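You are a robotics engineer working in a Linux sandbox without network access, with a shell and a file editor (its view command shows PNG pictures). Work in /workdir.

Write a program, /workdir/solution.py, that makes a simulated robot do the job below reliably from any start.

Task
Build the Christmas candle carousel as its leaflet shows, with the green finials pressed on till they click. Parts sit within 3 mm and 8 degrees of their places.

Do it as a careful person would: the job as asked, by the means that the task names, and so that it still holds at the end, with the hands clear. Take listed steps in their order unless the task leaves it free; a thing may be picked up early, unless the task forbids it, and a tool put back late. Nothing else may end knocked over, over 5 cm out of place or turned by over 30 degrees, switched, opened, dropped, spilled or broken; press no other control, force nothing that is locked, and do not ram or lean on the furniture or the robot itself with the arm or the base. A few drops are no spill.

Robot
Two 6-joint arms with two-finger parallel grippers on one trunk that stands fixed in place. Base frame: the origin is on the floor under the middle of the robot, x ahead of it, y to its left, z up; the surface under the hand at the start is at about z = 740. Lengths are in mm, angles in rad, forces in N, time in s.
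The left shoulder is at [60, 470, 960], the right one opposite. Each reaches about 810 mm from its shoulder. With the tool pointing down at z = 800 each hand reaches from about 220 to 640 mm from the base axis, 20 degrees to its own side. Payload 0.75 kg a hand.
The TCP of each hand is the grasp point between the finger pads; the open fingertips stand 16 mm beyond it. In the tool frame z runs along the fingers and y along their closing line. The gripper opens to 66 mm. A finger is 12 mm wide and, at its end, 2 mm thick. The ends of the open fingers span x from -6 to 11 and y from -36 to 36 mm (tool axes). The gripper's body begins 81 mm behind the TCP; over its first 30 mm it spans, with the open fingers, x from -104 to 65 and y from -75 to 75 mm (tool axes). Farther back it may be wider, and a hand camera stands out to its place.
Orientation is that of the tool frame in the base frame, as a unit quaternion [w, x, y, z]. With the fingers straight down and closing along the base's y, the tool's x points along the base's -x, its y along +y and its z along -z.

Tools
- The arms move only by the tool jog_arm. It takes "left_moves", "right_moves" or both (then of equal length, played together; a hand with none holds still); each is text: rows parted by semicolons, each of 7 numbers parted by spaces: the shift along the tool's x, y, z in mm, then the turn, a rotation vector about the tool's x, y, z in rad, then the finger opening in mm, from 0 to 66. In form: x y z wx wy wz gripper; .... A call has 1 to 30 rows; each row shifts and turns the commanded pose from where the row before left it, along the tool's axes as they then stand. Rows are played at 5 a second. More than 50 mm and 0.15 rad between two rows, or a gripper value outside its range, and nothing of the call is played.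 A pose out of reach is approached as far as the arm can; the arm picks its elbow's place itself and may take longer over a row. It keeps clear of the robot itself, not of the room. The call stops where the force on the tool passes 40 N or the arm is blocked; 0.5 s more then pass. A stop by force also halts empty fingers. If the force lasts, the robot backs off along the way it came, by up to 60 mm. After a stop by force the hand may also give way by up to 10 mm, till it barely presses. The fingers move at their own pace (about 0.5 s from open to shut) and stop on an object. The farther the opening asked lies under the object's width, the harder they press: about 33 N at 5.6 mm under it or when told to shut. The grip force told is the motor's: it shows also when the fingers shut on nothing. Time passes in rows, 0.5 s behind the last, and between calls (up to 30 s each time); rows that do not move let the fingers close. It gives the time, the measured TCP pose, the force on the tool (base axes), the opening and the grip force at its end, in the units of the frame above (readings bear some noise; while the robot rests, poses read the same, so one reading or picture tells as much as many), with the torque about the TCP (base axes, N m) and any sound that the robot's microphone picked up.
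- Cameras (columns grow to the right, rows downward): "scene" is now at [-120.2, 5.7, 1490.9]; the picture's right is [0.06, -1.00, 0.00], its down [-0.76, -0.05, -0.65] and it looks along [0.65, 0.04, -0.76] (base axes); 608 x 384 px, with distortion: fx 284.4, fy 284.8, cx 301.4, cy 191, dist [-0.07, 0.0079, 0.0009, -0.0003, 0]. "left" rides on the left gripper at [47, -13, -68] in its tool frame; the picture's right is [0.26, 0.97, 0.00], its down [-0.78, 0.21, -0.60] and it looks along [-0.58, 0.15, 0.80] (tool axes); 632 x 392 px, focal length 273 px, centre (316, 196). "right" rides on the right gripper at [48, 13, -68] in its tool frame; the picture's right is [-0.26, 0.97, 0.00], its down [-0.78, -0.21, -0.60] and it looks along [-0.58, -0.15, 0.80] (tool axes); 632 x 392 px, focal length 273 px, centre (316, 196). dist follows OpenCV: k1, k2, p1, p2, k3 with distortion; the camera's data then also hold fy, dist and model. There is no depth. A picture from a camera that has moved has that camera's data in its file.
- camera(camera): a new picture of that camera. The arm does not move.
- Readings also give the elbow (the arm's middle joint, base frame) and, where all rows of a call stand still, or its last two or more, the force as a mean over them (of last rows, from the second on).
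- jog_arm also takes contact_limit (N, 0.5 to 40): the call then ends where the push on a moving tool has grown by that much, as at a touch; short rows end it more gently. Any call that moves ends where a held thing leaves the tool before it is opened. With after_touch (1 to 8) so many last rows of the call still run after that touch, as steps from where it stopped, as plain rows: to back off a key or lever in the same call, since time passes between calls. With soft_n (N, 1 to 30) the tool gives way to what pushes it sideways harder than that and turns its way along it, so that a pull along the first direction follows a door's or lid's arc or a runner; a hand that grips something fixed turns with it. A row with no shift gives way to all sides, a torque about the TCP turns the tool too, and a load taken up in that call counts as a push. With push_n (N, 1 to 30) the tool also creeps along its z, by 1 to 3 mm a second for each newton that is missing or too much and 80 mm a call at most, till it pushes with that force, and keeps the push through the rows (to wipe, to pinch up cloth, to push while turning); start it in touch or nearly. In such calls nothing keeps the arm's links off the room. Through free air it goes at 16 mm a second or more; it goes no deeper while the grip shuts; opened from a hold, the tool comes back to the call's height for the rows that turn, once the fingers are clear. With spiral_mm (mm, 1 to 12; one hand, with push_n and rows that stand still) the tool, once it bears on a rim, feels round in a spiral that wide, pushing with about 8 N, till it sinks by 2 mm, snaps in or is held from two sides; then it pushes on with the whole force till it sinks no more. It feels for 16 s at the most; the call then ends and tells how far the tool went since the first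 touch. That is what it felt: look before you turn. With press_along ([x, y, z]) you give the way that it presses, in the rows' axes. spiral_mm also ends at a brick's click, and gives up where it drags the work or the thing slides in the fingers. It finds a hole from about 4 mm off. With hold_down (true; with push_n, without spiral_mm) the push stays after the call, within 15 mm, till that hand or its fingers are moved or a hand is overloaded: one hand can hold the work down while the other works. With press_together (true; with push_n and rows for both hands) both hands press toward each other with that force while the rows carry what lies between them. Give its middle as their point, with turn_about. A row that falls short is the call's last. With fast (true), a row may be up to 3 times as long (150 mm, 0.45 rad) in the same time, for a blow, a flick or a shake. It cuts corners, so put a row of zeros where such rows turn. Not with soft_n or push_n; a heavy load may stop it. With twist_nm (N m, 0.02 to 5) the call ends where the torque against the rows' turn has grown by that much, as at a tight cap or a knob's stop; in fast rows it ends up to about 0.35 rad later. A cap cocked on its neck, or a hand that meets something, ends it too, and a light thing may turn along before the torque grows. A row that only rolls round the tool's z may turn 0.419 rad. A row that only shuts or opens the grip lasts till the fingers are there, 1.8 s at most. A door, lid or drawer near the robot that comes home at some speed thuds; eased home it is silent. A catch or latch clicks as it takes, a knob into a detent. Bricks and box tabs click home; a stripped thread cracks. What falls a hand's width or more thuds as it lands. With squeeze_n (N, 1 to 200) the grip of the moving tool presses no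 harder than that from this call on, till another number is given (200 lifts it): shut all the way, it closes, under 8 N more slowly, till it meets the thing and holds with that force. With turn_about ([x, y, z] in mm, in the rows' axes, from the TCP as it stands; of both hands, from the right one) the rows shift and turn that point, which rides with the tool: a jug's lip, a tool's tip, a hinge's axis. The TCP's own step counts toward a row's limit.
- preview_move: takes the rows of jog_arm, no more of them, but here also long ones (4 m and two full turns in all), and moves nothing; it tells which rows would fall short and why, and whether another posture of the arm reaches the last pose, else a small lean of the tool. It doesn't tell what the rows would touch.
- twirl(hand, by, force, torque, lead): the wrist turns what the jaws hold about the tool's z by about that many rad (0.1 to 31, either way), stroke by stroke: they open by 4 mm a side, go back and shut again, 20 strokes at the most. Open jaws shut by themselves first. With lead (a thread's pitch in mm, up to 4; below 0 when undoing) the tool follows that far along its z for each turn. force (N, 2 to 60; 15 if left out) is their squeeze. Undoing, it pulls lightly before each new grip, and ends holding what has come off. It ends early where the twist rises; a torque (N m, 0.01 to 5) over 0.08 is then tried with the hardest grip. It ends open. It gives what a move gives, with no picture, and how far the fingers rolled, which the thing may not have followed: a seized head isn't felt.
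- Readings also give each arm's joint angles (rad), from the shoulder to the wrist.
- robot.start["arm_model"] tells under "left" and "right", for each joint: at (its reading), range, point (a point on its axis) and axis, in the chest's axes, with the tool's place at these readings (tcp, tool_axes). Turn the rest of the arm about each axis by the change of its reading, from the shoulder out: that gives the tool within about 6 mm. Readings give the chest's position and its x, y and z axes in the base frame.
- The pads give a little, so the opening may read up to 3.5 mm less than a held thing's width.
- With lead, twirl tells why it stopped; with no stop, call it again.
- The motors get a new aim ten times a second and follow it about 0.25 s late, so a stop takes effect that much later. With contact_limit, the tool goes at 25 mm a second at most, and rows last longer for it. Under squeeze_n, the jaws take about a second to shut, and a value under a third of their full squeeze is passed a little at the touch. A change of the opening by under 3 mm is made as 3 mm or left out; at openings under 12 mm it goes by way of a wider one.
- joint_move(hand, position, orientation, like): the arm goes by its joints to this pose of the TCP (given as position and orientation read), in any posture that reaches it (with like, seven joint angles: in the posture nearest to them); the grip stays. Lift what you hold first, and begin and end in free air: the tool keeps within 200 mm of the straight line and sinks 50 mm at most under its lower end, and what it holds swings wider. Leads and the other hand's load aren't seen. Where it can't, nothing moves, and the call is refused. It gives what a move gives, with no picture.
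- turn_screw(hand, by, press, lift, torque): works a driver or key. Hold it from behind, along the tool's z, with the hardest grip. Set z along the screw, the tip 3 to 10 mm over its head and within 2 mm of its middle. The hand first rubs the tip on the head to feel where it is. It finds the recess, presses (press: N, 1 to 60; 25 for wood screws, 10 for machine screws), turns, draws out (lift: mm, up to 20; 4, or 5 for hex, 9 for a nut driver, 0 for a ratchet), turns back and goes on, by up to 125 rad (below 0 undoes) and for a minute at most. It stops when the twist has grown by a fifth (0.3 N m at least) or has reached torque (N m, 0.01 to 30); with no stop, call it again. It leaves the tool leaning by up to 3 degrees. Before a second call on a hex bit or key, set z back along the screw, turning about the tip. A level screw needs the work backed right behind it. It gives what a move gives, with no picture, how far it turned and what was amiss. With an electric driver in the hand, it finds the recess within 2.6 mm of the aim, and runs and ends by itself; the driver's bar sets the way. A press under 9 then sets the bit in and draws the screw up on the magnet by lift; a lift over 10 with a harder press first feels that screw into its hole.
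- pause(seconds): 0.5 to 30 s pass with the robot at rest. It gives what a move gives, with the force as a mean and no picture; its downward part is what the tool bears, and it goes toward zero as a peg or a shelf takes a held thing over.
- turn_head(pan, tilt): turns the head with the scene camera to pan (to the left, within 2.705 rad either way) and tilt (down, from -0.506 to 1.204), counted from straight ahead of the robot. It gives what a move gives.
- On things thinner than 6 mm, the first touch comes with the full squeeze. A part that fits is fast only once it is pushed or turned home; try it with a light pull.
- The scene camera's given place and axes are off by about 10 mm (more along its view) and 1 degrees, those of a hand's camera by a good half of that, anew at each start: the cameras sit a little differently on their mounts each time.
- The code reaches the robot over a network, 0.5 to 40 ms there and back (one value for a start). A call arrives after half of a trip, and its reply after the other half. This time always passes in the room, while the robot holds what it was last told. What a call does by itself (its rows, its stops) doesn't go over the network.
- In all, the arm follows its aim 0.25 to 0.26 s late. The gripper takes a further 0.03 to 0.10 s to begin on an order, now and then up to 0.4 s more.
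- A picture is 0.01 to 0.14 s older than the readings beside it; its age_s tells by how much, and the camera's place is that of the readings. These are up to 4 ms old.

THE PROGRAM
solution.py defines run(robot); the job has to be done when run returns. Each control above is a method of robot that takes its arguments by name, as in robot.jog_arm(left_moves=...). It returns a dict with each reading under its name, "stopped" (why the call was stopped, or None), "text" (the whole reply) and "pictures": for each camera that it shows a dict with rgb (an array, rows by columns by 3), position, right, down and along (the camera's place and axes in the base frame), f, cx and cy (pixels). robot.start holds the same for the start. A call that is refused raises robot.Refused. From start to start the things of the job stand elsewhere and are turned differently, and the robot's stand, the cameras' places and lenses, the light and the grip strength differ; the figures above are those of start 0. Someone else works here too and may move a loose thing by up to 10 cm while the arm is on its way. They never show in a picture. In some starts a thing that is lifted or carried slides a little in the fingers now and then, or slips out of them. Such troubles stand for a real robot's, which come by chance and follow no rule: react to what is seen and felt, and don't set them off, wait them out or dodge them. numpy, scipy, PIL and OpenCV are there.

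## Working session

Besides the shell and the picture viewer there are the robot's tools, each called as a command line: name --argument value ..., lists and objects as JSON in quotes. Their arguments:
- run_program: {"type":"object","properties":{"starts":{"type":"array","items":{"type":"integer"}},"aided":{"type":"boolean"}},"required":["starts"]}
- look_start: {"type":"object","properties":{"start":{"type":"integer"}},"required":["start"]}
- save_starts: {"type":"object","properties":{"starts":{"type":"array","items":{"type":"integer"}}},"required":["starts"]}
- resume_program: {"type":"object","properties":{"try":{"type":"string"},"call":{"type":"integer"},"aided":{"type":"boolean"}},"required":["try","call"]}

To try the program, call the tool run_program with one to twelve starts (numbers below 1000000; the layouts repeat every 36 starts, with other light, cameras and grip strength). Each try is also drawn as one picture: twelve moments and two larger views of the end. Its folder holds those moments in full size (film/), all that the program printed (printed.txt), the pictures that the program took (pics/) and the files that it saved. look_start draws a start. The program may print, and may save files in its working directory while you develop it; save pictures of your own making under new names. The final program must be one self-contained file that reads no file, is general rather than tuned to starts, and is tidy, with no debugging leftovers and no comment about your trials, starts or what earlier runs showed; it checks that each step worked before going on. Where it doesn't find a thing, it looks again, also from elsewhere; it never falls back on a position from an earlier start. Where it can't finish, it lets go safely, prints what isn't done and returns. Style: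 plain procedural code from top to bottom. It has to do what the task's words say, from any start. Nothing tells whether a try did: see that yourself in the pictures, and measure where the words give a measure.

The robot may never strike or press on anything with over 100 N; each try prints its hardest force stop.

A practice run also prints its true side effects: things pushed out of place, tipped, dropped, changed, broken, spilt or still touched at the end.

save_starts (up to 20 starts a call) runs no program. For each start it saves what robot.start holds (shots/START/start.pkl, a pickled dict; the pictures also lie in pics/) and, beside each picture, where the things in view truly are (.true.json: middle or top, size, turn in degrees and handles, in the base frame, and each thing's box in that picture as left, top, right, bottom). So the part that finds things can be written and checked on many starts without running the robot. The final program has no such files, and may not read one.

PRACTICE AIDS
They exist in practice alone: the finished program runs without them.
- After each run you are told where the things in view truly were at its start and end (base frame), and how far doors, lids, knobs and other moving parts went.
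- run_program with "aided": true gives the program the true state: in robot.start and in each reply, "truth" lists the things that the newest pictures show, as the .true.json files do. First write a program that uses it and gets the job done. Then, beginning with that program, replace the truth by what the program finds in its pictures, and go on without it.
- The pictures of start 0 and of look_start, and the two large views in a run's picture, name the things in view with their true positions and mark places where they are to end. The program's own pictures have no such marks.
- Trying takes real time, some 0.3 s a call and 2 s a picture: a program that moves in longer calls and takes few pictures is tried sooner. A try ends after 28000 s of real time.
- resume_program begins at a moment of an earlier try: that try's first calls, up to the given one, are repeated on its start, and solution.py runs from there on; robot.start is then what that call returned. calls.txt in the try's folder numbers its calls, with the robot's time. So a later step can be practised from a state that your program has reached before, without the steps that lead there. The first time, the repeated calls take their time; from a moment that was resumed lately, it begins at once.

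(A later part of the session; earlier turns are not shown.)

```bash
cd /workdir && cat src/h_find.py src/i_calibrate.py
```

```text
# ---------------------------------------------------------------- finding things

def describe(count, colour, heart, tilts=(0,), spins=(0,), proof=0.45):
    """A kind of thing: how many there are, its main colour and the height of that colour's middle, the tilts (degrees)
    in which it may rest, the turns about its axis that look different, and how well pictures must bear it out."""
    return dict(count=count, colour=colour, heart=heart, tilts=np.radians(tilts), spins=np.array(spins), proof=proof)


KINDS = dict(base=describe(1, WOOD, 17, spins=around(8, np.pi / 2)),
             board=describe(1, WOOD, 18, spins=around(30, np.pi)),
             rack=describe(1, WOOD, 18, spins=around(15, np.pi / 2)),
             leaflet=describe(1, PALE, 150, proof=0.4),
             cross=describe(1, RED, 11, spins=around(12, np.pi / 2), proof=0.4),
             rotor=describe(1, RED, 18, spins=around(5, np.pi / 4), proof=0.33),
             platform=describe(1, WOOD, 40, spins=around(8, 2 * np.pi / 3)),
             pillar=describe(4, WOOD, 85, (90,)),
             candle=describe(4, PALE, 35, (0, 90), proof=0.5),
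             singer=describe(3, RED, 14, (0, 91.5, 36, 62, 118, 145)),
             finial=describe(4, GREEN, 10, (0, 99, 50, 140)))
TOOL_DOUBT = np.array([0.6, 0.6, 0.6, 0.002, 0.002, 0.002])


def standing_on(kind, T, floor):
    """The pose T, raised or lowered till a thing of this kind touches the floor."""
    radius, height = SHAPES[kind]['cones'][:, 4:6].T
    lowest = -6.5 if kind == 'platform' else (height * T[2, 2] - radius * np.sin(lean(T))).min(initial=0)
    return rise(floor - lowest - T[2, 3]) @ T


def stances(kind):
    """The ways in which a thing of this kind may rest on a floor at height 0."""
    about = KINDS[kind]
    headings = lambda tilt: around(int(np.sin(tilt) * (8 + SHAPES[kind]['reach'] / 2))) if tilt else about['spins']
    return np.array([standing_on(kind, rz(a) @ ry(tilt), 0) for tilt in about['tilts'] for a in headings(tilt)])


def every(kind):
    return [thing for thing in THINGS if thing['kind'] == kind]


def the(kind):
    return every(kind)[0]


def make_thing(kind, T, parent=None):
    return node(T, SHAPES[kind], parent, kind=kind, seated=False, sure=False, drags=0, presses=0)


def heart(thing):
    return apply(world(thing), [0, 0, KINDS[thing['kind']]['heart']])


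def loosely(thing, sideways, upward, tilt, spin):
    """A thing with the spread of its pose, given in the room's axes, as fit wants it."""
    axes = np.kron(np.eye(2), world(thing)[:3, :3])
    return thing, axes.T @ np.diag(np.square([sideways, sideways, upward, tilt, tilt, spin])) @ axes


def backdrop():
    return SURROUNDINGS[:1] + THINGS


def skin_of(view, thing, edges, scene):
    """Points on a thing that the view should show, with their colours."""
    T = inverse(world(view)) @ world(thing)
    pixels = project(view, apply(T, edges['local']))
    rays = sight(view, grid(*np.linspace(pixels.min(0), pixels.max(0), 16)[1:-1].T))
    depth, colour, owner = cast_all(view, scene, rays)
    return apply(inverse(T), rays[owner == 0] * depth[owner == 0, None]), colour[owner == 0]


def likeness(view, thing, scene, shifts):
    """For the thing shifted by each of these: how well its edges and how well its colours agree with the view."""
    scene = [thing] + [other for other in scene if other is not thing]
    edges = edges_of(view, thing, scene, 5.0)
    if len(edges['local']) < 6:
        return np.zeros((2, len(shifts)))
    skin, colours = skin_of(view, thing, edges, scene)
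    to_camera = inverse(world(view))
    moved = (shifts @ to_camera[:3, :3].T).astype(np.float32)
    on_edge, on_skin = (project(view, apply(to_camera @ world(thing), points).astype(np.float32)[:, None] + moved)
                        for points in (edges['local'], skin))
    seen = in_sight(view, on_skin)
    agree = (seen & (value_at(view['colours'], on_skin) >> colours[:, None])).sum(0)
    return np.array([edge_scores(view, edges, on_edge), agree / (0.7 * seen.sum(0) + 0.3 * len(skin) + 1)])


def covered_by(view, things, margin):
    """Which pixels of the view these things cover."""
    height, width = view['free'].shape
    rows, columns = np.arange(1, height, 3), np.arange(1, width, 3)
    owner = cast_all(view, things, sight(view, grid(rows, columns)[:, ::-1]))[2].reshape(len(rows), len(columns))
    covered = cv2.resize((owner >= 0).astype(np.float32), (width, height))
    return cv2.dilate(covered, np.ones((2 * margin + 1,) * 2)) > 0.5


def on_level(view, pixels, height):
    """Where the rays of these pixels meet a level plane."""
    camera = world(view)
    rays = sight(view, pixels) @ camera[:3, :3].T
    return camera[:3, 3] + rays * (height - camera[2, 3]) / np.minimum(rays[:, 2:], -1e-3)


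def flat_things():
    return every('base') + every('rack') + every('board')


def floor_under(points):
    """Height of the table, board or base under the points."""
    return TABLE_TOP + BOARD * (distances(points * [1, 1, 0] + [0, 0, TABLE_TOP + 14], flat_things()) < 1)


def sunk(thing):
    """How deep a thing seems to stick in the floor under it."""
    return (standing_on(thing['kind'], world(thing), floor_under(heart(thing))) - world(thing))[2, 3]


def guesses(view, kind, middle=(470, 60), reach=(280, 640)):
    """The poses, with their scores, in which the view is most like showing one more thing of this kind."""
    about, poses = KINDS[kind], stances(kind)
    hearts = apply(poses, [0, 0, about['heart']])
    view = dict(view, free=view['free'] & ~covered_by(view, resting(*flat_things()), 1))
    mask = (view['colours'] >> about['colour']) & view['free']
    mask = cv2.morphologyEx(cv2.morphologyEx(mask, cv2.MORPH_OPEN, np.ones((3, 3))), cv2.MORPH_CLOSE, np.ones((13, 13)))
    pixels = np.argwhere(mask[::2, ::2])[:, ::-1] * 2
    tile = pixels // 60 @ [1, 100]
    found = []
    for floor in (TABLE_TOP, TABLE_TOP + BOARD):
        places = on_level(view, pixels, floor + np.median(hearts[:, 2]))
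        inside = (np.abs(places[:, :2] - middle) < reach).all(1)
        for number in np.unique(tile[inside & (floor_under(places) == floor)]):
            for stance, to_heart in zip(poses, hearts):
                feet = on_level(view, pixels[inside & (tile == number)], floor + to_heart[2]) - to_heart
                thing = make_thing(kind, shift(feet.mean(0)) @ stance)
                edges, colours = likeness(view, thing, SURROUNDINGS[:1] + flat_things(), feet - feet.mean(0))
                score = edges * colours ** 2
                found.append((score.max(), shift(feet[score.argmax()]) @ stance))
    return sorted(found, key=lambda guess: -guess[0])[:60]


def seek(view, thing, sideways, upward=0, spins=(0,)):
    """The pose near a thing's own at which the view is most like showing it."""
    T = world(thing)
    step = max(2 * length(T[:3, 3] - world(view)[:3, 3]) / view['f'], sideways / 14)
    across = np.arange(-sideways, sideways + step / 2, step)
    shifts = grid(across, across, np.linspace(-upward, upward, 2 * int(upward / step / 2) + 1))
    best, best_score = T, 0
    for spin in spins:
        trial = node(shift(T[:3, 3]) @ rz(spin) @ shift(-T[:3, 3]) @ T, thing['shape'])
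        edges, colours = likeness(view, trial, [other for other in backdrop() if other is not thing], shifts)
        score = edges * colours ** 2 * (1 - 0.1 * (length(shifts) / sideways) ** 2)
        if score.max() > best_score:
            best, best_score = shift(shifts[score.argmax()]) @ trial['T'], score.max()
    return best


def support(views, thing):
    """How well, from 0 to 1, the views bear out that the thing is where it is thought to be."""
    scene = [thing] + [other for other in backdrop() if other is not thing]
    total, weights = 0.0, 0.2
    for view in views:
        edges = edges_of(view, thing, scene)
        if len(edges['local']):
            pixels = project(view, apply(inverse(world(view)) @ world(thing), edges['local']))
            offset, distinct = find_edges(view, edges, pixels, 3)
            hits = np.average(np.minimum(1.5 * distinct, 1) * np.clip(2 - np.abs(offset), 0, 1),
                              weights=np.where(edges['crease'], 0.2, 1))
            weight = min(len(pixels) / 60, 2)
            total += weight * hits * min(1.15 * likeness(view, thing, scene, np.zeros((1, 3)))[1, 0], 1)
            weights += weight
    return total / weights


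def best_views(views, thing, count):
    scene = [thing] + [other for other in backdrop() if other is not thing]
    return sorted(views, key=lambda view: -len(edges_of(view, thing, scene, 5.0)['local']))[:count]


def refine(views, thing):
    """Fits a resting thing to the views that show it best, and returns how well they bear it out."""
    tilt = 0.003 if thing['kind'] not in HANDLING else 0.02 if lean(world(thing)) < 0.2 else 0.15
    views = best_views(views, thing, 5)
    fit(views[:4], [thing], [loosely(thing, 6, 1 + 15 * tilt, tilt, 0.3)], backdrop(), (6, 4, 3, 2))
    return support(views, thing)


def track(views, thing, reach, spins=(0,)):
    """Looks for a known thing within reach of its place; tells whether it is there, and then notes its pose."""
    start = thing['T']
    trials = [(KINDS[thing['kind']]['proof'] - 0.05, start)]
    for view in best_views(views, thing, 2):
        hang(thing, thing['parent'], seek(view, thing, reach, 0, spins))
        trials.append((refine(views, thing), thing['T']))
        thing['T'] = start
    thing['T'] = max(trials, key=lambda trial: trial[0])[1]
    dbg('track', thing['kind'], [round(t[0], 2) for t in trials[1:]], heart(thing), 'by', thing['T'][:3, 3] - start[:3, 3])
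    return thing['T'] is not start


def missing(kind):
    return KINDS[kind]['count'] - len(every(kind))


def candidates(view, views, kind, **where):
    """Things of a kind that this view may show, the one that all the views bear out best first."""
    found = []
    for score, T in guesses(view, kind, **where):
        thing = make_thing(kind, T)
        if score > 0.17 and len(found) < 20 and sum(length(heart(thing) - heart(other)) < 20 for _, other in found) < 7:
            refine([view], thing)
            found.append((refine(views, thing) - 0.25 * (sunk(thing) > 6 and lean(thing['T']) < 0.2), thing))
    return sorted(found, key=lambda entry: -entry[0])


def spot(view, views, kind):
    """Adds the missing things of a kind that this view shows."""
    taken = []
    for score, thing in candidates(view, views, kind):
        ray = unit(apply(inverse(world(view)), [heart(thing)]))
        if missing(kind) and distances(heart(thing), resting()) > 2 and cast_all(view, taken, ray)[2] < 0:
            dbg(score > 0.3 and ('spot', kind, heart(thing).round(), np.degrees(lean(thing['T'])).round(), score))
            if score > KINDS[kind]['proof']:
                taken.append(thing)
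                THINGS.append(thing)


def stock_rack(views):
    """Adds the pillars and candles in the rack's holes, whichever way round the rack lies."""
    stocks = [[make_thing(kind, rz(a) @ shift([x, y, 6.5]), the('rack'))
               for kind, x in (('pillar', 81), ('candle', 27)) for y in (-81, -27, 27, 81)] for a in around(4)]
    THINGS.extend(max(stocks, key=lambda stock: sum(support(views, thing) for thing in stock)))


def hunt(kinds, middle, views):
    """Looks the table over, first round the middle, till no thing of these kinds is missing."""
    cells = grid(range(260, 700, 20), range(-440, 660, 20), [0])
    cells[:, 2] = floor_under(cells) + 10
    unseen = 0.01 + np.exp(-(length(cells[:, :2] - middle[:2]) / 150) ** 2)
    nearness = np.exp(-(length(cells[:, None] - cells) / 50) ** 2)
    for number in range(len(views) + 16):
        if not any(map(missing, kinds)):
            return
        if number >= len(views):
            best = np.argmax(nearness @ unseen * np.sqrt(unseen))
            sights = cells[np.argsort(-nearness[best] * unseen)[:3]]
            unseen *= 1 - 0.4 * nearness[best]
            try:
                views.append(view_of(cells[best], (200, 240, 290, 340), (1.3, 0.9)[number % 2], sights=sights))
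            except Trouble:
                continue
        view = views[min(number, len(views) - 1)]
        for kind in filter(missing, kinds):
            spot(view, views, kind)
        points = apply(inverse(world(view)), cells)
        shown = in_sight(view, project(view, points)) & (cast_all(view, THINGS, unit(points))[0] > length(points))
        unseen *= 1 - shown * np.minimum(0.8, (200 / length(points)) ** 2)
    raise Trouble('not to be found: ' + ', '.join(filter(missing, kinds)))


def find_cloth(views):
    """Adds to the surroundings the space that looks yellow from all sides."""
    cells = grid(range(260, 760, 16), range(-560, 860, 16), TABLE_TOP + np.arange(10, 110, 10))
    seen, yellow = np.zeros((2, len(cells)))
    for view in views:
        mask = cv2.morphologyEx((view['colours'] >> YELLOW) & 1, cv2.MORPH_CLOSE, np.ones((15, 15)))
        pixels = project(view, apply(inverse(world(view)), cells))
        seen += in_sight(view, pixels)
        yellow += in_sight(view, pixels) & value_at(cv2.morphologyEx(mask, cv2.MORPH_OPEN, np.ones((11, 11))), pixels)
    solid = (yellow >= np.maximum(0.8 * seen, 3)) & (floor_under(cells) == TABLE_TOP)
    filled = cells[np.minimum.accumulate(solid.reshape(-1, 10), 1).ravel()]
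    columns = {(x, y): (x, y, 0, 0, 11, TABLE_TOP, z + 5) for x, y, z in filled}
    dbg('cloth', len(columns), len(columns) and (filled.min(0), filled.max(0)))
    if columns:
        SURROUNDINGS.append(node(np.eye(4), make_shape(bulk=list(columns.values()))))


def forget(part):
    THINGS[:] = [thing for thing in THINGS if thing is not part]


def examine(part):
    """Looks closely at a part from two sides, and hunts for it if it is not there."""
    kind, middle = part['kind'], heart(part)
    views = [view_of(middle, (150, 190, 240, 300), 1.2, ignored=[part])]
    azimuth = heading(middle - world(views[0])[:3, 3]) + np.array([-1.4, 1.4])
    views.append(view_of(middle, (150, 190, 240, 300), 0.7, azimuth=azimuth, ignored=[part]))
    score = refine(views, part) if track(views, part, 15) else 0
    forget(part)
    for view in views if score < 0.72 or kind == 'finial' else []:
        for better, other in candidates(view, views, kind, middle=middle[:2], reach=35)[:1]:
            if better > score:
                score = better
                hang(part, None, other['T'])
    dbg('examine', kind, heart(part), np.degrees(lean(world(part))), score, 'moved', heart(part) - middle)
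    dbg_draw('examine', views, [part])
    if score > KINDS[kind]['proof'] - 0.05:
        part['sure'] = True
        THINGS.append(part)
    hunt([kind], middle, views)
# ---------------------------------------------------------------- calibrating the arms

def find_layout(robot):
    """Finds the base and the boards with the head's camera."""
    SURROUNDINGS[:] = [node(shift([560, 0, TABLE_TOP]), slab(400, 900, -40, 0, PALE)),
                       node(shift([0, 0, TABLE_TOP]), slab(175, 560, 0, 160))]
    SURROUNDINGS.extend(node(shift(arm['shoulder']), slab(60, 60, -80, 45)) for arm in ARMS)
    SURROUNDINGS.append(node(shift([560, 0, TABLE_TOP]), slab(130, 600, 0, 180)))
    for arm in ARMS:
        park(arm)
    for pan, tilt in ((0, 0.85), (0.2, 0.75), (-0.2, 0.95)):
        hear(robot.turn_head(pan=pan, tilt=tilt))
        view = look_from_head(robot)
        THINGS.clear()
        for kind in ('board', 'base', 'rack'):
            unused = dict(view, free=view['free'] & ~covered_by(view, THINGS, 0))
            for score, T in guesses(unused, kind)[:1]:
                if score > 0.2:
                    THINGS.append(make_thing(kind, T))
                    fit([view], THINGS[-1:], [loosely(THINGS[-1], 10, 0.1, 0.001, 0.1)], backdrop(), (3, 3, 2))
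        if len(THINGS) == 3:
            return view
    raise Trouble('the base and the boards are not to be seen')


def find_mount(arm):
    """Finds where the camera sits on the hand from how it sees the fingers; tells whether they were clear."""
    view = look(arm, masked=False)
    tool = view['parent']
    shifts = grid(np.arange(-10, 11, 1.5), np.arange(-10, 11, 1.5), np.arange(-26, 27, 2))
    edges, colours = likeness(view, tool, [], -shifts @ world(view)[:3, :3].T)
    view['T'] = view['T'] @ shift(shifts[np.argmax(edges * colours)])
    fit([view], [tool], [(view, [5, 5, 5, 0.006, 0.006, 0.006])], reaches=(8, 6, 4, 3, 2, 2))
    dbg('mount', arm['name'], between(arm['mount'], view['T']) * [1, 1, 1, 1e3, 1e3, 1e3], tool['share'])
    dbg_draw('fingers', [view], [tool])
    if tool['share'] > 0.3:
        arm.update(mount=view['T'], tint=table_tint(view))
    return tool['share'] > 0.3


def take_fix(arm, view):
    """Notes where the tool stands to the base, as this view shows it."""
    base, tool = the('base'), view['parent']
    T = seek(view, base, 56, 24, (-0.08, 0, 0.08)) if len(arm['fixes']) < 4 else seek(view, base, 20, 8)
    tool['T'] = base['T'] @ inverse(T) @ tool['T']
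    for reaches in ((12, 10, 8, 6), (6, 4, 3, 2, 2)):
        spread = fit([view], [base], [(tool, [20, 20, 20, 0.08, 0.08, 0.08])], backdrop(), reaches)
    dbg(base['share'] < 0.65 and ('fix', arm['name'], base['share'], between(tool_at(arm, arm['q']), tool['T'])))
    dbg_draw('fix', [view], [base])
    if base['share'] > 0.55:
        spread = spread + np.diag(np.square([0.25, 0.25, 0.25, 0.001, 0.001, 0.001]))
        arm['fixes'].append((arm['q'], inverse(base['T']) @ tool['T'], inverse(np.linalg.cholesky(spread))))


def solve_fixes():
    """Finds the arms' errors and the place of the base that best explain all fixes; returns the worst misfit."""
    base = the('base')
    start = base['T']
    own_spread = [0.02, 0.012, 0.012, 0.06, 0.04, 0.05, 1.2, 1, 1.5, 0.008, 0.008, 0.001, 3, 3, 3, 0.007, 0.007, 0.001]
    spread = np.r_[own_spread, own_spread, 30, 30, 0.1]

    def misses(x):
        values = x * spread
        base['T'] = start @ shift([values[36], values[37], 0]) @ rz(values[38])
        found = [x]
        for arm, (offsets, flange, footing) in zip(ARMS, values[:36].reshape(2, 3, 6)):
            arm.update(offsets=offsets, flange=twist(flange),
                       footing=shift(arm['shoulder']) @ twist(footing) @ shift(-arm['shoulder']))
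            if arm['fixes']:
                q, seen, weight = map(np.array, zip(*arm['fixes']))
                found.append((weight @ between(base['T'] @ seen, tool_at(arm, q))[..., None]).ravel())
        return np.concatenate(found)

    return np.abs(misses(least_squares(misses, np.zeros(39), loss='soft_l1', f_scale=2.5, max_nfev=25).x)).max()


def calibrate(arm):
    """Looks at the base in postures that differ as much as may be."""
    middle = heart(the('base'))
    poses, q, _ = outlooks(arm, middle, (190, 250, 320, 390), (-0.5, 0, 0.5))
    q = q[(strain(arm, q, steering=False) < 1) & (np.abs(q[:, 3]) < 1.7) & (np.abs(q[:, 5]) < 2.3)]
    q = q[room(arm, q, 66, obstacles(), None, 14) > 11]
    taken, mounted = [], False
    goal = viewpoint(arm, middle, (250, 300, 350), 0.9, heading(middle - arm['shoulder']))
    while len(arm['fixes']) < 12 and len(taken) < 17:
        taken.append(goal)
        if route(arm, goal):
            travel(arm, goal)
            grip(arm, 66)
            mounted = mounted or find_mount(arm)
            if mounted:
                take_fix(arm, look(arm))
                solve_fixes()
        novelty = length((q[:, None] - taken) * [2, 2, 1.5, 1, 1, 0.7]).min(1)
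        goal = q[np.argmin(np.abs(novelty - 1.2 * (len(arm['fixes']) + 0.3)))]
    misfit = solve_fixes()
    dbg('offsets', arm['name'], len(taken), misfit, arm['offsets'] * 1e3, the('base')['T'][:3, 3])
    if len(arm['fixes']) < 9 or misfit > 6:
        raise Trouble('the %s arm could not be calibrated' % arm['name'])


def survey(robot):
    """Calibrates the arms and finds all things."""
    ARMS[:] = [make_arm(robot, 'left', 1), make_arm(robot, 'right', -1)]
    hear(robot.pause(seconds=0.5))
    head = find_layout(robot)
    base, rack, board = the('base'), the('rack'), the('board')
    middle = shift(base['T'][:3, 3])
    back_wall = node(middle @ shift([150, 0, 0]) @ ry(0.4) @ shift([100, 0, 0]), slab(100, 900, 0, 400))
    unseen = [node(middle @ shift([0, 450, 0]), slab(320, 340, 0, 140)),
              node(middle @ shift([0, -450, 0]), slab(320, 330, 0, 180))]
    SURROUNDINGS[-1:] = [node(shift(board['T'][:3, 3] + [300, -425, 0]), slab(300, 200, 0, 600)), back_wall] + unseen
    for arm in ARMS:
        calibrate(arm)
        park(arm)
    for item in (head, rack, board):
        item['T'] = shift(base['T'][:3, 3]) @ inverse(middle) @ item['T']
    right = [look_at(ARMS[1], heart(board) + [x, y, 0], (250, 290, 330), slope, azimuth)
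             for x, y, slope, azimuth in ((0, 0, 0.85, 0), (-30, 0, 1.4, 0.5), (40, 0, 0.9, 1.3))]
    park(ARMS[1])
    left = [look_at(ARMS[0], heart(rack) + [x, y, 0], (240, 280, 320), slope, azimuth)
            for x, y, slope, azimuth in ((0, 0, 0.8, 0), (-80, 0, 1.4, 0), (70, -70, 1.4, 0), (110, 0, 0.9, -1.4),
                                         (60, 170, 1.5, 0), (90, 190, 0.4, 0), (90, 230, 0.9, 1.2))]
    dbg_save('surveyed')
    if not (track(left, rack, 45, (-0.04, 0, 0.04)) and track(right, board, 45, (-0.04, 0, 0.04))):
        raise Trouble('the boards are not to be seen from the hands')
    fit([head], flat_things(), [(head, [20, 20, 20, 0.03, 0.03, 0.03])], backdrop(), (8, 6, 4, 3, 2))
    THINGS.append(make_thing('leaflet', shift(base['T'][:3, 3] + [185, -40, 0]) @ ry(0.56)))
    del SURROUNDINGS[-2:]
    if track([head], the('leaflet'), 140, np.arange(-0.16, 0.17, 0.04)):
        SURROUNDINGS.pop()
    stock_rack(left)
    fit(left, [rack] + every('pillar') + every('candle'), [loosely(rack, 3, 0.5, 0.002, 0.03)], backdrop(), (4, 3, 2))
    for part in every('pillar') + every('candle'):
        part['sure'] = refine(left, part) > 0.5
        dbg('stock', part['kind'], part['T'][:3, 3], support(best_views(left, part, 5), part))
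    find_cloth(left + [head])
    hunt(('platform', 'cross', 'rotor'), heart(board), right)
    hunt(('singer', 'finial'), heart(rack), left)
```

```bash
cd /workdir && cat src/j_plan.py src/k_skills.py
```

```text
# ---------------------------------------------------------------- choosing grasps and ways

def handling(gates, period, sides):
    """How a kind of part is handled. The gates are the heights over its seat at which it meets a hole or pin, and
    it fits again after a turn by the period. It is taken by its sides at (height, half width, how far the TCP stays
    short of its axis, least, best and most degrees between fingers and axis, cost)."""
    grasps = [(rise(height) @ ry(-np.radians(tilt)), short, 2 * radius, cost + abs(tilt - best) / 120)
              for height, radius, short, least, best, most, cost in sides for tilt in np.arange(least, most + 1, 7.5)]
    places, short, widths, costs = map(np.array, zip(*grasps))
    return dict(gates=gates, period=period, widths=widths, costs=costs,
                grasps=places @ POINTING_DOWN @ shift([-PAD_X, 0, 0]) @ rise(-short))


ANY_TURN, TURNS, BACK_OFF, STAGE_COST = 1e-6, 48, 45.0, 1.5
FAILED_HOLDS = []
HANDLING = dict(
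    platform=handling([11], 2 * np.pi / 3, [(62, 6.85, 6, 30, 35, 70, 0), (40, 6.85, 6, 37.5, 45, 60, 0.1)]),
    singer=handling([9.4], ANY_TURN, [(18, 8.9, 6, -60, 25, 75, 0), (18, 8.9, 10.5, -120, 25, 150, 0.3),
                                      (8, 9.2, 10.5, 60, 90, 180, 0.8), (46, 5.6, 11, -90, 25, 120, 1.2)]),
    pillar=handling([11], ANY_TURN, [(88, 8.4, 5, -60, 20, 90, 0), (78, 8.3, 11, 45, 60, 120, 0.8)]),
    cross=handling([56.4, 17.5], np.pi / 2, [(16.5, 12.5, 10, -45, 0, 45, 0)]),
    finial=handling([10], ANY_TURN, [(7.5, 8.3, 10, -60, 0, 75, 0), (8, 8.3, 12, -120, 0, 180, 0.3)]),
    candle=handling([12.5], ANY_TURN, [(55, 7, 8, -60, 20, 90, 0), (45, 7, 12, 45, 60, 120, 0.8)]),
    rotor=handling([15], np.pi / 4, [(26, 8.9, 10, -45, 0, 45, 0)]),
    cup=handling([], 2 * np.pi, [(8, 10.2, 12, -30, 0, 30, 0)]),
    lump=handling([], 2 * np.pi, [(6.5, half, 12, -30, 0, 30, half / 40) for half in (9, 12, 19, 25)]),
    knob=handling([], ANY_TURN, [(30.8, 0, 6, 74, 74, 74, 0), (30.8, 0, 6, -70, -70, -70, 0.2), (23.4, 0, 16, 0, 0, 0, 0.6)]))


def facing(T, like, period):
    """The pose T, turned about its axis by so many periods that it is most like the other."""
    D = inverse(T) @ like
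    a = np.arctan2(D[1, 0] - D[0, 1], D[0, 0] + D[1, 1])
    return T @ rz(a - wrap(a, period))


def seats(kind):
    """Where the parts of a kind belong."""
    base, platform, gates = the('base'), the('platform'), HANDLING[kind]['gates']
    if kind == 'platform':
        leftward = heading(apply(inverse(world(base)), ARMS[0]['shoulder']))
        return [node(rise(38.2) @ rz(leftward - wrap(leftward, np.pi / 6)), None, base, gates=gates)]
    if kind == 'cross':
        return [node(rise(131.6) @ rz(np.pi / 4), None, base, gates=gates)]
    if kind == 'finial':
        return [node(rise(120.3), None, pillar, gates=gates) for pillar in every('pillar')]
    parent, places, height = dict(singer=(platform, PEGS, 0), pillar=(base, SOCKETS, 20.1), candle=(base, CUPS, 19),
                                  rotor=(platform, [(0, 0)], 136))[kind]
    return [node(shift([x, y, height]), None, parent, gates=gates) for x, y in places]


def free_seats(kind):
    """The empty seats, the farthest from the rack's side first."""
    taken = [world(part) for part in every(kind) if part['seated']]
    free = [seat for seat in seats(kind) if all(length((T - world(seat))[:3, 3]) > 12 for T in taken)]
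    return sorted(free, key=lambda seat: -length(world(seat)[:3, 3] - ARMS[0]['shoulder']))


def offset(part, place):
    """Shift and tilt of a part from a place."""
    return between(facing(world(place), world(part), HANDLING[part['kind']]['period']), world(part))


def sits(part, place):
    """Whether a part is at a place. A finial stands higher till it is pressed home."""
    off = offset(part, place)
    return length(off[:3] * [1, 1, 0.4 if part['kind'] == 'finial' else 1]) < 2.7 and length(off[3:5]) < 0.12


def headroom(place):
    """How far above a place a part is clear of it."""
    return max(place.get('gates', []) + [12]) + 16


def holds(part, place, ignored=()):
    """All ways to hold a part at a place: costs and openings by arm, bend of the wrist, turn and grasp."""
    about, T = HANDLING[part['kind']], world(place)
    for arm in ARMS:
        if arm['held'] is part:
            about = dict(about, grasps=inverse(part['T'])[None], widths=np.array([part['width']]), costs=np.zeros(1))
    if about['period'] == ANY_TURN and lean(T) > 0.2:
        T = T @ rz(heading(T[2]))
    at = T @ rz(around(TURNS))[:, None] @ about['grasps']
    path = np.array([at, at @ rise(-0.3 * BACK_OFF), at @ rise(-BACK_OFF),
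                     rise(0.4 * headroom(place)) @ at, rise(headroom(place)) @ at])
    if place is part and lean(T) > 0.2:
        path = rise(np.clip(sunk(part), -1, 5)) @ path
    things = obstacles(part, *ignored)
    tried = sum(1.5 * np.exp(-(((at - failed) * [2, 2, 2, 0.05]) ** 2).sum((2, 3))) for failed in FAILED_HOLDS)
    costs, openings = np.full((2, 2, 2) + at.shape[:2], np.inf)
    for a, b in np.ndindex(2, 2):
        q = joints_for(ARMS[a], path, 1 - 2 * b)
        cost = strain(ARMS[a], q).max(0) + about['costs'] + tried + 0.3 * b
        turn, grasp = np.nonzero((cost < 6) & (np.abs(q - q[0]).max((0, 3)) < 0.7) & (at[..., 2, 2] < -0.05))
        for gap in (2.5, 4.5, 8) if len(turn) else ():
            width = about['widths'][grasp] + 2 * gap
            clear = room(ARMS[a], q[0, turn, grasp], width, things)
            few = clear > 0.6
            clear[few] = np.minimum(clear[few], room(ARMS[a], q[1:, turn[few], grasp[few]], width[few], things).min(0))
            total = np.where(clear > 0.6, cost[turn, grasp] + 2.5 / np.maximum(clear, 0.6) + 2 / gap - 0.5, np.inf)
            better = total < costs[a, b, turn, grasp]
            costs[a, b, turn[better], grasp[better]] = total[better]
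            openings[a, b, turn[better], grasp[better]] = width[better]
    steps = max(round(about['period'] / (2 * np.pi) * TURNS), 1)
    alike = costs.reshape(2, -1, steps, len(about['grasps']))
    return dict(part=part, place=place, tools=at, widths=about['widths'], openings=openings, alike=alike,
                least=alike.min(1))


def best_hold(table, a, step, grasp):
    """The best of the holds for this arm and grasp that have the part turned by this step within its period."""
    b, turn = divmod(table['alike'][a, :, step, grasp].argmin() * table['least'].shape[1] + step, TURNS)
    dbg('hold', table['part']['kind'], ARMS[a]['name'], 'at', world(table['place'])[:3, 3].round(), 'lean %.0f' % np.degrees(lean(world(table['place']))), 'grasp', grasp, 'alpha %.0f' % np.degrees(angle(-table['tools'][turn, grasp][:3, 2], world(table['place'])[:3, 2])), 'bent', 1 - 2 * b, 'open', table['openings'][a, b, turn, grasp], 'cost', table['least'][a, step, grasp])
    return dict(place=table['place'], tool=table['tools'][turn, grasp], bent=1 - 2 * b,
                width=table['widths'][grasp], opening=table['openings'][a, b, turn, grasp])


def carry_between(start, end):
    """The best way to take a part from one place to another: the arm, and a hold for each end."""
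    choice = np.unravel_index((start['least'] + end['least']).argmin(), start['least'].shape)
    return ARMS[choice[0]], best_hold(start, *choice), best_hold(end, *choice)


def easiest(handles, extra=0, ignored=()):
    """The arm and the hold that take one of these handles most easily, each with its extra cost."""
    tables = [holds(handle, handle, ignored) for handle in handles]
    costs = np.array([table['least'].min() for table in tables]) + extra
    if np.isinf(costs.min()):
        raise Trouble('there is no room for the hand')
    return carry_between(*[tables[costs.argmin()]] * 2)[:2]


def stages(part):
    """Places where a part can be put down for a new grasp or for the other hand."""
    kind = part['kind']
    if kind == 'platform':
        return [part['home']] if 'home' in part else []
    if kind == 'pillar' or kind == 'candle' and not free_seats('finial'):
        cups = [dict(cup, T=cup['T'] @ rise(1.5 * (kind == 'pillar')), gates=HANDLING[kind]['gates'])
                for cup in seats('candle')]
        return [cup for cup in cups if distances(apply(world(cup), [0, 0, 35]), resting(part)) > 8]
    corners = np.concatenate([apply(world(the(flat)), SHAPES[flat]['lines'][:, :3]) for flat in ('rack', 'board')])
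    edges = ConvexHull(corners[:, :2]).equations
    places = grid(range(280, 600, 12), range(-300, 520, 12), [0])
    places = places[(places[:, :2] @ edges[:, :2].T + edges[:, 2]).max(1) < -15]
    places[:, 2] = floor_under(places)
    even = (floor_under(places[:, None] + np.c_[ring(32, 12), np.zeros(12)]) == places[:, 2:]).all(1)
    places = places[even & (distances(places, every('base')) > 40)]
    free = distances(places + [0, 0, 10], resting(part, *flat_things()) + SURROUNDINGS[1:], 110)
    merit = np.where(free > 45, free - 0.12 * length(places - heart(the('base'))), -np.inf)
    lying = [rz(a) @ ry(KINDS[kind]['tilts'][1]) for a in around(4)] if kind in ('singer', 'finial') else []
    found = []
    while np.isfinite(merit.max(initial=-np.inf)) and len(found) < 6 * (1 + len(lying)):
        best = places[merit.argmax()]
        merit[length(places - best) < 85] = -np.inf
        found += [node(standing_on(kind, shift(best) @ stance, best[2]), gates=[]) for stance in [np.eye(4)] + lying]
    return found


def link_costs(starts, ends):
    return np.array([[(start['least'] + end['least']).min() for end in ends] for start in starts])


def stage_holds(part, away_from, by):
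    """The holds at all stages for a part that are this far from those things."""
    taken = np.array([world(thing)[:3, 3] for thing in away_from])
    return [holds(make_thing(part['kind'], None), place) for place in stages(part)
            if length(taken - world(place)[:3, 3]).min() > by]


def plan(parts, seat):
    """The next carry on the best way of one of the parts to the seat, or None if there is no way."""
    nearest = min(parts, key=lambda part: length((world(part) - world(seat))[:3, 3]))
    starts, ends, rest = [holds(part, part) for part in parts], [holds(nearest, seat)], np.zeros(1)
    if link_costs(starts, ends).min() > 2 * STAGE_COST:
        ends += stage_holds(min(starts, key=lambda start: start['least'].min())['part'], parts, 45)
        onward, rest = link_costs(ends, ends) + STAGE_COST, np.r_[0, np.full(len(ends) - 1, np.inf)]
        for _ in range(3):
            rest = np.minimum(rest, (onward + rest).min(1))
    total = link_costs(starts, ends) + rest
    first, second = np.unravel_index(total.argmin(), total.shape)
    dbg('plan', parts[0]['kind'], 'total', total.min(1), 'direct', total[:, 0], 'pick', np.array([s['least'].min() for s in starts]), 'seat', ends[0]['least'].min((1, 2)))
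    return carry_between(starts[first], ends[second]) if np.isfinite(total.min()) else None


def plan_aside(parts, away_from):
    """The easiest carry of one of the parts to a stage away from those things, or None."""
    starts = [holds(part, part) for part in parts]
    pairs = [(start, end) for start in starts for end in stage_holds(start['part'], away_from, 100)]
    costs = [link_costs([start], [end]).min() + lean(world(end['place'])) for start, end in pairs]
    return carry_between(*pairs[np.argmin(costs)]) if np.isfinite(min(costs, default=np.inf)) else None


def plan_clearing(part):
    """A carry that takes a loose neighbour out of the way to a part, or None if that is of no use."""
    gap = lambda other: length((heart(other) - heart(part))[:2])
    near = sorted((other for other in resting(part) if other['kind'] in ('pillar', 'candle', 'singer', 'finial')
                   and not other['seated'] and gap(other) < 130), key=gap)[:6]
    groups = [group for count in range(4) for group in combinations(near, count)]
    group = min(groups, key=lambda group: holds(part, part, group)['least'].min() + 2 * len(group))
    dbg('clearing', [(other['kind'], heart(other).round()) for other in group])
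    return plan_aside(group, [part])


def plan_held(arm, places):
    """A hold that puts the held part on one of the places, the earlier ones preferred."""
    a = int(arm is ARMS[1])
    tables = [holds(arm['held'], place) for place in places]
    costs = [table['least'][a, 0, 0] + STAGE_COST * (k > 0) for k, table in enumerate(tables)]
    if np.isinf(min(costs, default=np.inf)):
        raise Trouble('there is no place for the %s' % arm['held']['kind'])
    return best_hold(tables[np.argmin(costs)], a, 0, 0)


def plan_drag(part):
    """The arm, the hold and the motion that draw a lying part away from what it touches."""
    middle = apply(world(part), part['shape']['middle'])
    floor = floor_under(middle)
    arm, hold = easiest([node(inverse(world(part)) @ shift([*middle[:2] + aside, floor]), None, part, kind='lump')
                         for aside in np.r_[[(0, 0)], ring(4, 6)]], [0] + [0.7] * 6)
    near = [thing for thing in obstacles(part) if distances(np.r_[middle[:2], floor - 3], [thing]) > 0]
    moves = np.concatenate([np.c_[ring(way, 24), np.zeros(24)] for way in (1, 20, 40, 60)])
    passed = np.multiply.outer(np.linspace(0, 1, 7), moves)
    gaps = distances(middle + passed, near, 45)
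    q = joints_for(arm, shift(passed) @ hold['tool'], hold['bent'])
    fine = ((room(arm, q, hold['opening'], near) > 0) & np.isfinite(strain(arm, q)) & (gaps > min(gaps[0, 0], 25) - 2)
            & (floor_under(middle + 1.5 * passed) == floor))
    cost = strain(arm, q[-1], steering=False) * 5 + 0.1 * length(moves) - gaps[-1]
    dbg('drag', part['kind'], middle, moves[np.where(fine.all(0), cost, np.inf).argmin()], fine.all(0).sum())
    return arm, hold, shift(moves[np.where(fine.all(0), cost, np.inf).argmin()])
# ---------------------------------------------------------------- taking and setting parts

def approach(arm, hold):
    """Brings the open fingers round the part, checking on the way that it is where it was seen."""
    part, views = hold['place'], []
    period, seen = HANDLING[part['kind']]['period'], world(part)
    watched = part if among(part, THINGS) else part['parent']
    park(other_arm(arm))
    grip(arm, hold['opening'])
    travel(arm, joints_for(arm, hold['tool'] @ rise(-BACK_OFF), hold['bent']))
    watched['sure'] = False
    for short in (20, 0):
        jog(arm, np.zeros((1, 6)))
        views.append(look(arm))
        fit(views, [watched], [loosely(watched, 1.2, 0.8, 0.02, 0.02)], backdrop(), (8, 5, 3, 2))
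        pose = facing(world(part), seen, period)
        dbg('approach', part['kind'], support(views[-1:], watched), between(seen, pose))
        dbg_draw('approach', views[-1:], [watched])
        if support(views[-1:], watched) < 0.3 or length((pose - seen)[:3, 3]) > 4:
            back_off(arm, 25 - short)
            raise Trouble('the %s is not where it was' % part['kind'])
        miss = settle(arm, pose @ inverse(seen) @ hold['tool'] @ rise(-short), 4.0)
    if miss > 3.5:
        back_off(arm)
        raise Trouble('the fingers did not get round the %s' % part['kind'])


def back_off(arm, by=BACK_OFF):
    glide(arm, tool_at(arm, arm['q']) @ rise(-by))


def check_grip(arm):
    part = arm['held']
    if arm['width'] < 4 or arm['width'] > part['width'] + 5:
        raise Trouble('the %s is not in the fingers' % part['kind'])


def pick(arm, hold):
    part = hold['place']
    approach(arm, hold)
    grip(arm, 0)
    part.setdefault('home', node(world(part), gates=HANDLING[part['kind']]['gates']))
    hang(part, node(tool_at(arm, arm['q'])), world(part))
    arm['held'] = part
    part.update(seated=False, width=hold['width'])
    dbg('gripped', arm['width'], hold['width'], part['T'][:3, 3])
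    check_grip(arm)
    glide(arm, rise(headroom(part)) @ tool_at(arm, arm['q']), 5.0)
    check_grip(arm)


def drag(arm, hold, motion):
    """Grips a thing and slides it over what it rests on."""
    approach(arm, hold)
    grip(arm, 0)
    aim = goal = motion @ tool_at(arm, arm['q'])
    for _ in range(3):
        glide(arm, aim, 4.0)
        miss = between(tool_at(arm, arm['q']), goal)
        dbg('  drag miss', miss, arm['width'])
        aim = shift(np.clip(0.6 * goal[:3, :3] @ miss[:3], -3, 3) * [1, 1, 0]) @ aim
    thing = hold['place']['parent']
    hang(thing, None, motion @ world(thing))
    grip(arm, hold['opening'])
    back_off(arm)


def post_watcher(arm, hold):
    """Sends the other hand to watch the place from the side; tells whether there was room for it."""
    at, place = hold['tool'], hold['place']
    stops = joints_for(arm, np.array([at, at @ rise(-BACK_OFF), rise(headroom(place) + 20) @ at]), hold['bent'])
    others = [bulk for q in stops for bulk in arm_bulk(arm, q)]
    middle = apply(world(place), arm['held']['shape']['middle'])
    nearest = 110 + arm['held']['shape']['reach']
    sideways = heading(middle - (at @ arm['mount'])[:3, 3]) + np.array([-1.57, 1.57])
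    try:
        travel(other_arm(arm), viewpoint(other_arm(arm), middle, nearest + np.array([0, 35, 70, 110, 160]), 0.5, sideways,
                                         others, [place['parent']], apply(world(place), [(0, 0, 12), (0, 0, 30)])))
    except Trouble:
        return False
    grip(other_arm(arm), 66)
    return True


def carousel():
    return [thing for thing in THINGS if among(the('base'), lineage(thing))]


def in_hand(part):
    """A held part with the spread of its pose, as fit wants it: it turns most easily between the pads."""
    back = part['T'][:3, :3].T
    axes = np.block([[back, back @ np.cross(np.eye(3), part['T'][:3, 3] - [PAD_X, 0, 10]).T], [0 * back, back]])
    return part, axes @ np.diag(np.square([2, 1, 2, 0.03, 0.08, 0.03])) @ axes.T


def find_in_hand(views, part):
    """Finds how a part lies in the fingers after it has slid."""
    start, pads = part['T'], shift([PAD_X, 0, 10])
    trials = [(1.15 * part['edge_hits'] * part['share'], start)]
    for x, z, a in grid((-6, 0, 6), (-6, 0, 6), np.arange(-0.6, 0.7, 0.2)):
        part['T'] = pads @ ry(a) @ inverse(pads) @ shift([x, 0, z]) @ start
        fit(views, [part], [in_hand(part)], backdrop() + [part['parent']], (9, 6, 3, 2))
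        trials.append((part['edge_hits'] * part['share'], part['T']))
    part['T'] = max(trials, key=lambda trial: trial[0])[1]
    dbg('in hand', trials[0][0] / 1.15, max(t[0] for t in trials[1:]), between(start, part['T']))


def measure(arms, part, place):
    """Fits the part and the place where it is to go to new pictures from these arms, the working one first."""
    views = [look(arm) for arm in arms]
    tools, held = [view['parent'] for view in views], arms[0]['held'] is part
    others = [thing for thing in carousel() if thing is not part]
    first = part['T']
    for attempt in range(4):
        before = part['T']
        free = [(tool, TOOL_DOUBT) for tool in tools] + [loosely(the('base'), 2, 0.1, 0.001, 0.02)]
        free += [loosely(thing, 0.6, 0.4, 0.006, 0.1) for thing in others if thing['kind'] in ('platform', 'pillar', 'cross')]
        free += [in_hand(part) if held else loosely(part, 2, 2, 0.04, 0.1)]
        fit(views, [part, tools[0]] + others, free, backdrop(), (9, 6, 4, 3, 2))
        if held and attempt == 0 and part['share'] < 0.6:
            find_in_hand(views, part)
        if length((part['T'] - before)[:3, 3]) < 1.2:
            break
    arms[0]['trim'] = tools[0]['T'] @ inverse(tool_at(arms[0], arms[0]['q'])) @ arms[0]['trim']
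    dbg('measure', part['kind'], attempt, part['share'], 'base', the('base')['share'], 'shift', between(first, part['T']), 'off', offset(part, place), 'F', arms[0]['force'])
    dbg_draw('measure', views, [part] + carousel())
    return views


def feed(arms, part, place):
    """Lowers the held part onto its place, lining it up before each gate."""
    arm = arms[0]
    for _ in range(8 + 10 * len(place['gates'])):
        check_grip(arm)
        measure(arms, part, place)
        goal = facing(world(place), world(part), HANDLING[part['kind']]['period'])
        seated = goal @ inverse(part['T'])
        off = (world(part) - goal)[:3, 3]
        gate = max([gate for gate in place['gates'] if off[2] > gate - 2.5], default=0)
        if not gate and (place['gates'] or off[2] < 11):
            glide(arm, rise(-1) @ seated, 2.5)
            dbg('down', (tool_at(arm, arm['q']) - seated)[:3, 3], arm['force'])
            return goal
        if off[2] < gate + 1:
            glide(arm, rise(4) @ tool_at(arm, arm['q']), 3.0)
            glide(arm, rise(gate + 8) @ seated, 3.0)
        elif off[2] > gate + 11 or length(off[:2]) > 2.5:
            glide(arm, rise(gate + 5.5) @ seated, 3.0)
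        else:
            heights = np.linspace(off[2] - 0.5, max(gate - 7, 1), 8)
            follow(arm, joints_for(arm, rise(heights) @ seated, wrist_bent(arm, arm['q'])))
    raise Trouble('the %s does not go in' % part['kind'])


def set_down(arm, hold):
    """Carries the held part to its place and feeds it in, and looks whether it rests there."""
    part, place = arm['held'], hold['place']
    travel(arm, joints_for(arm, rise(headroom(place)) @ hold['tool'], hold['bent']))
    arms = [arm] + [other_arm(arm)] * post_watcher(arm, hold)
    let_go(arm, hold['opening'], place['parent'], feed(arms, part, place))
    views = measure(arms, part, place)
    part['sure'] = support(views, part) > 0.3 and sits(part, place)
    dbg('RESULT', part['kind'], part['sure'], support(views, part), offset(part, place))


def let_go(arm, opening, parent, T):
    hang(arm['held'], parent, T)
    arm['held'] = None
    grip(arm, opening)
    back_off(arm)


def clicks():
    """How many catches were heard to take and not to let go again."""
    return SOUNDS.count('snap') + SOUNDS.count('click') - SOUNDS.count('pop')


def press(arm, T, point):
    """Pushes straight down with a point of the tool at T, ever harder, till it clicks. Each joint is sent as far
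    beyond its place as it gives under the push, so that the hand does not wander off sideways."""
    aim, bent, before = T, wrist_bent(arm, arm['q']), clicks()
    for push in range(0, 34, 3):
        q = joints_for(arm, aim, bent)
        arms = -levers(arm, q, point)[:, 2]
        sag, friction = play_of(arm, q)
        steer(arm, [q + sag + push * arms * GIVE + friction * np.clip(arms / 50, -1, 1)])
        drift = apply(tool_at(arm, arm['q']), point) - apply(T, point)
        dbg('  press', push, drift, arm['force'], between(T, tool_at(arm, arm['q']))[3:] * 1e3)
        aim = shift(-drift * [0.6, 0.6, 0]) @ aim
        if clicks() > before or arm['command'] is None or length(drift) > 9:
            break


def press_home(finial):
    """Lays the fingers on the top of a finial that stands on its pin, and presses it home."""
    knob = node(rise(120.3), None, finial['parent'], kind='knob')
    arm, hold = easiest([knob], 0, [finial])
    FAILED_HOLDS.append(hold['tool'])
    park(other_arm(arm))
    grip(arm, 4)
    travel(arm, joints_for(arm, rise(headroom(knob)) @ hold['tool'], hold['bent']))
    settle(arm, rise(6) @ hold['tool'], 4.0)
    press(arm, hold['tool'], apply(inverse(hold['tool']) @ world(knob), [0, 0, 24]))
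    glide(arm, rise(headroom(knob)) @ hold['tool'], 4.0)
```

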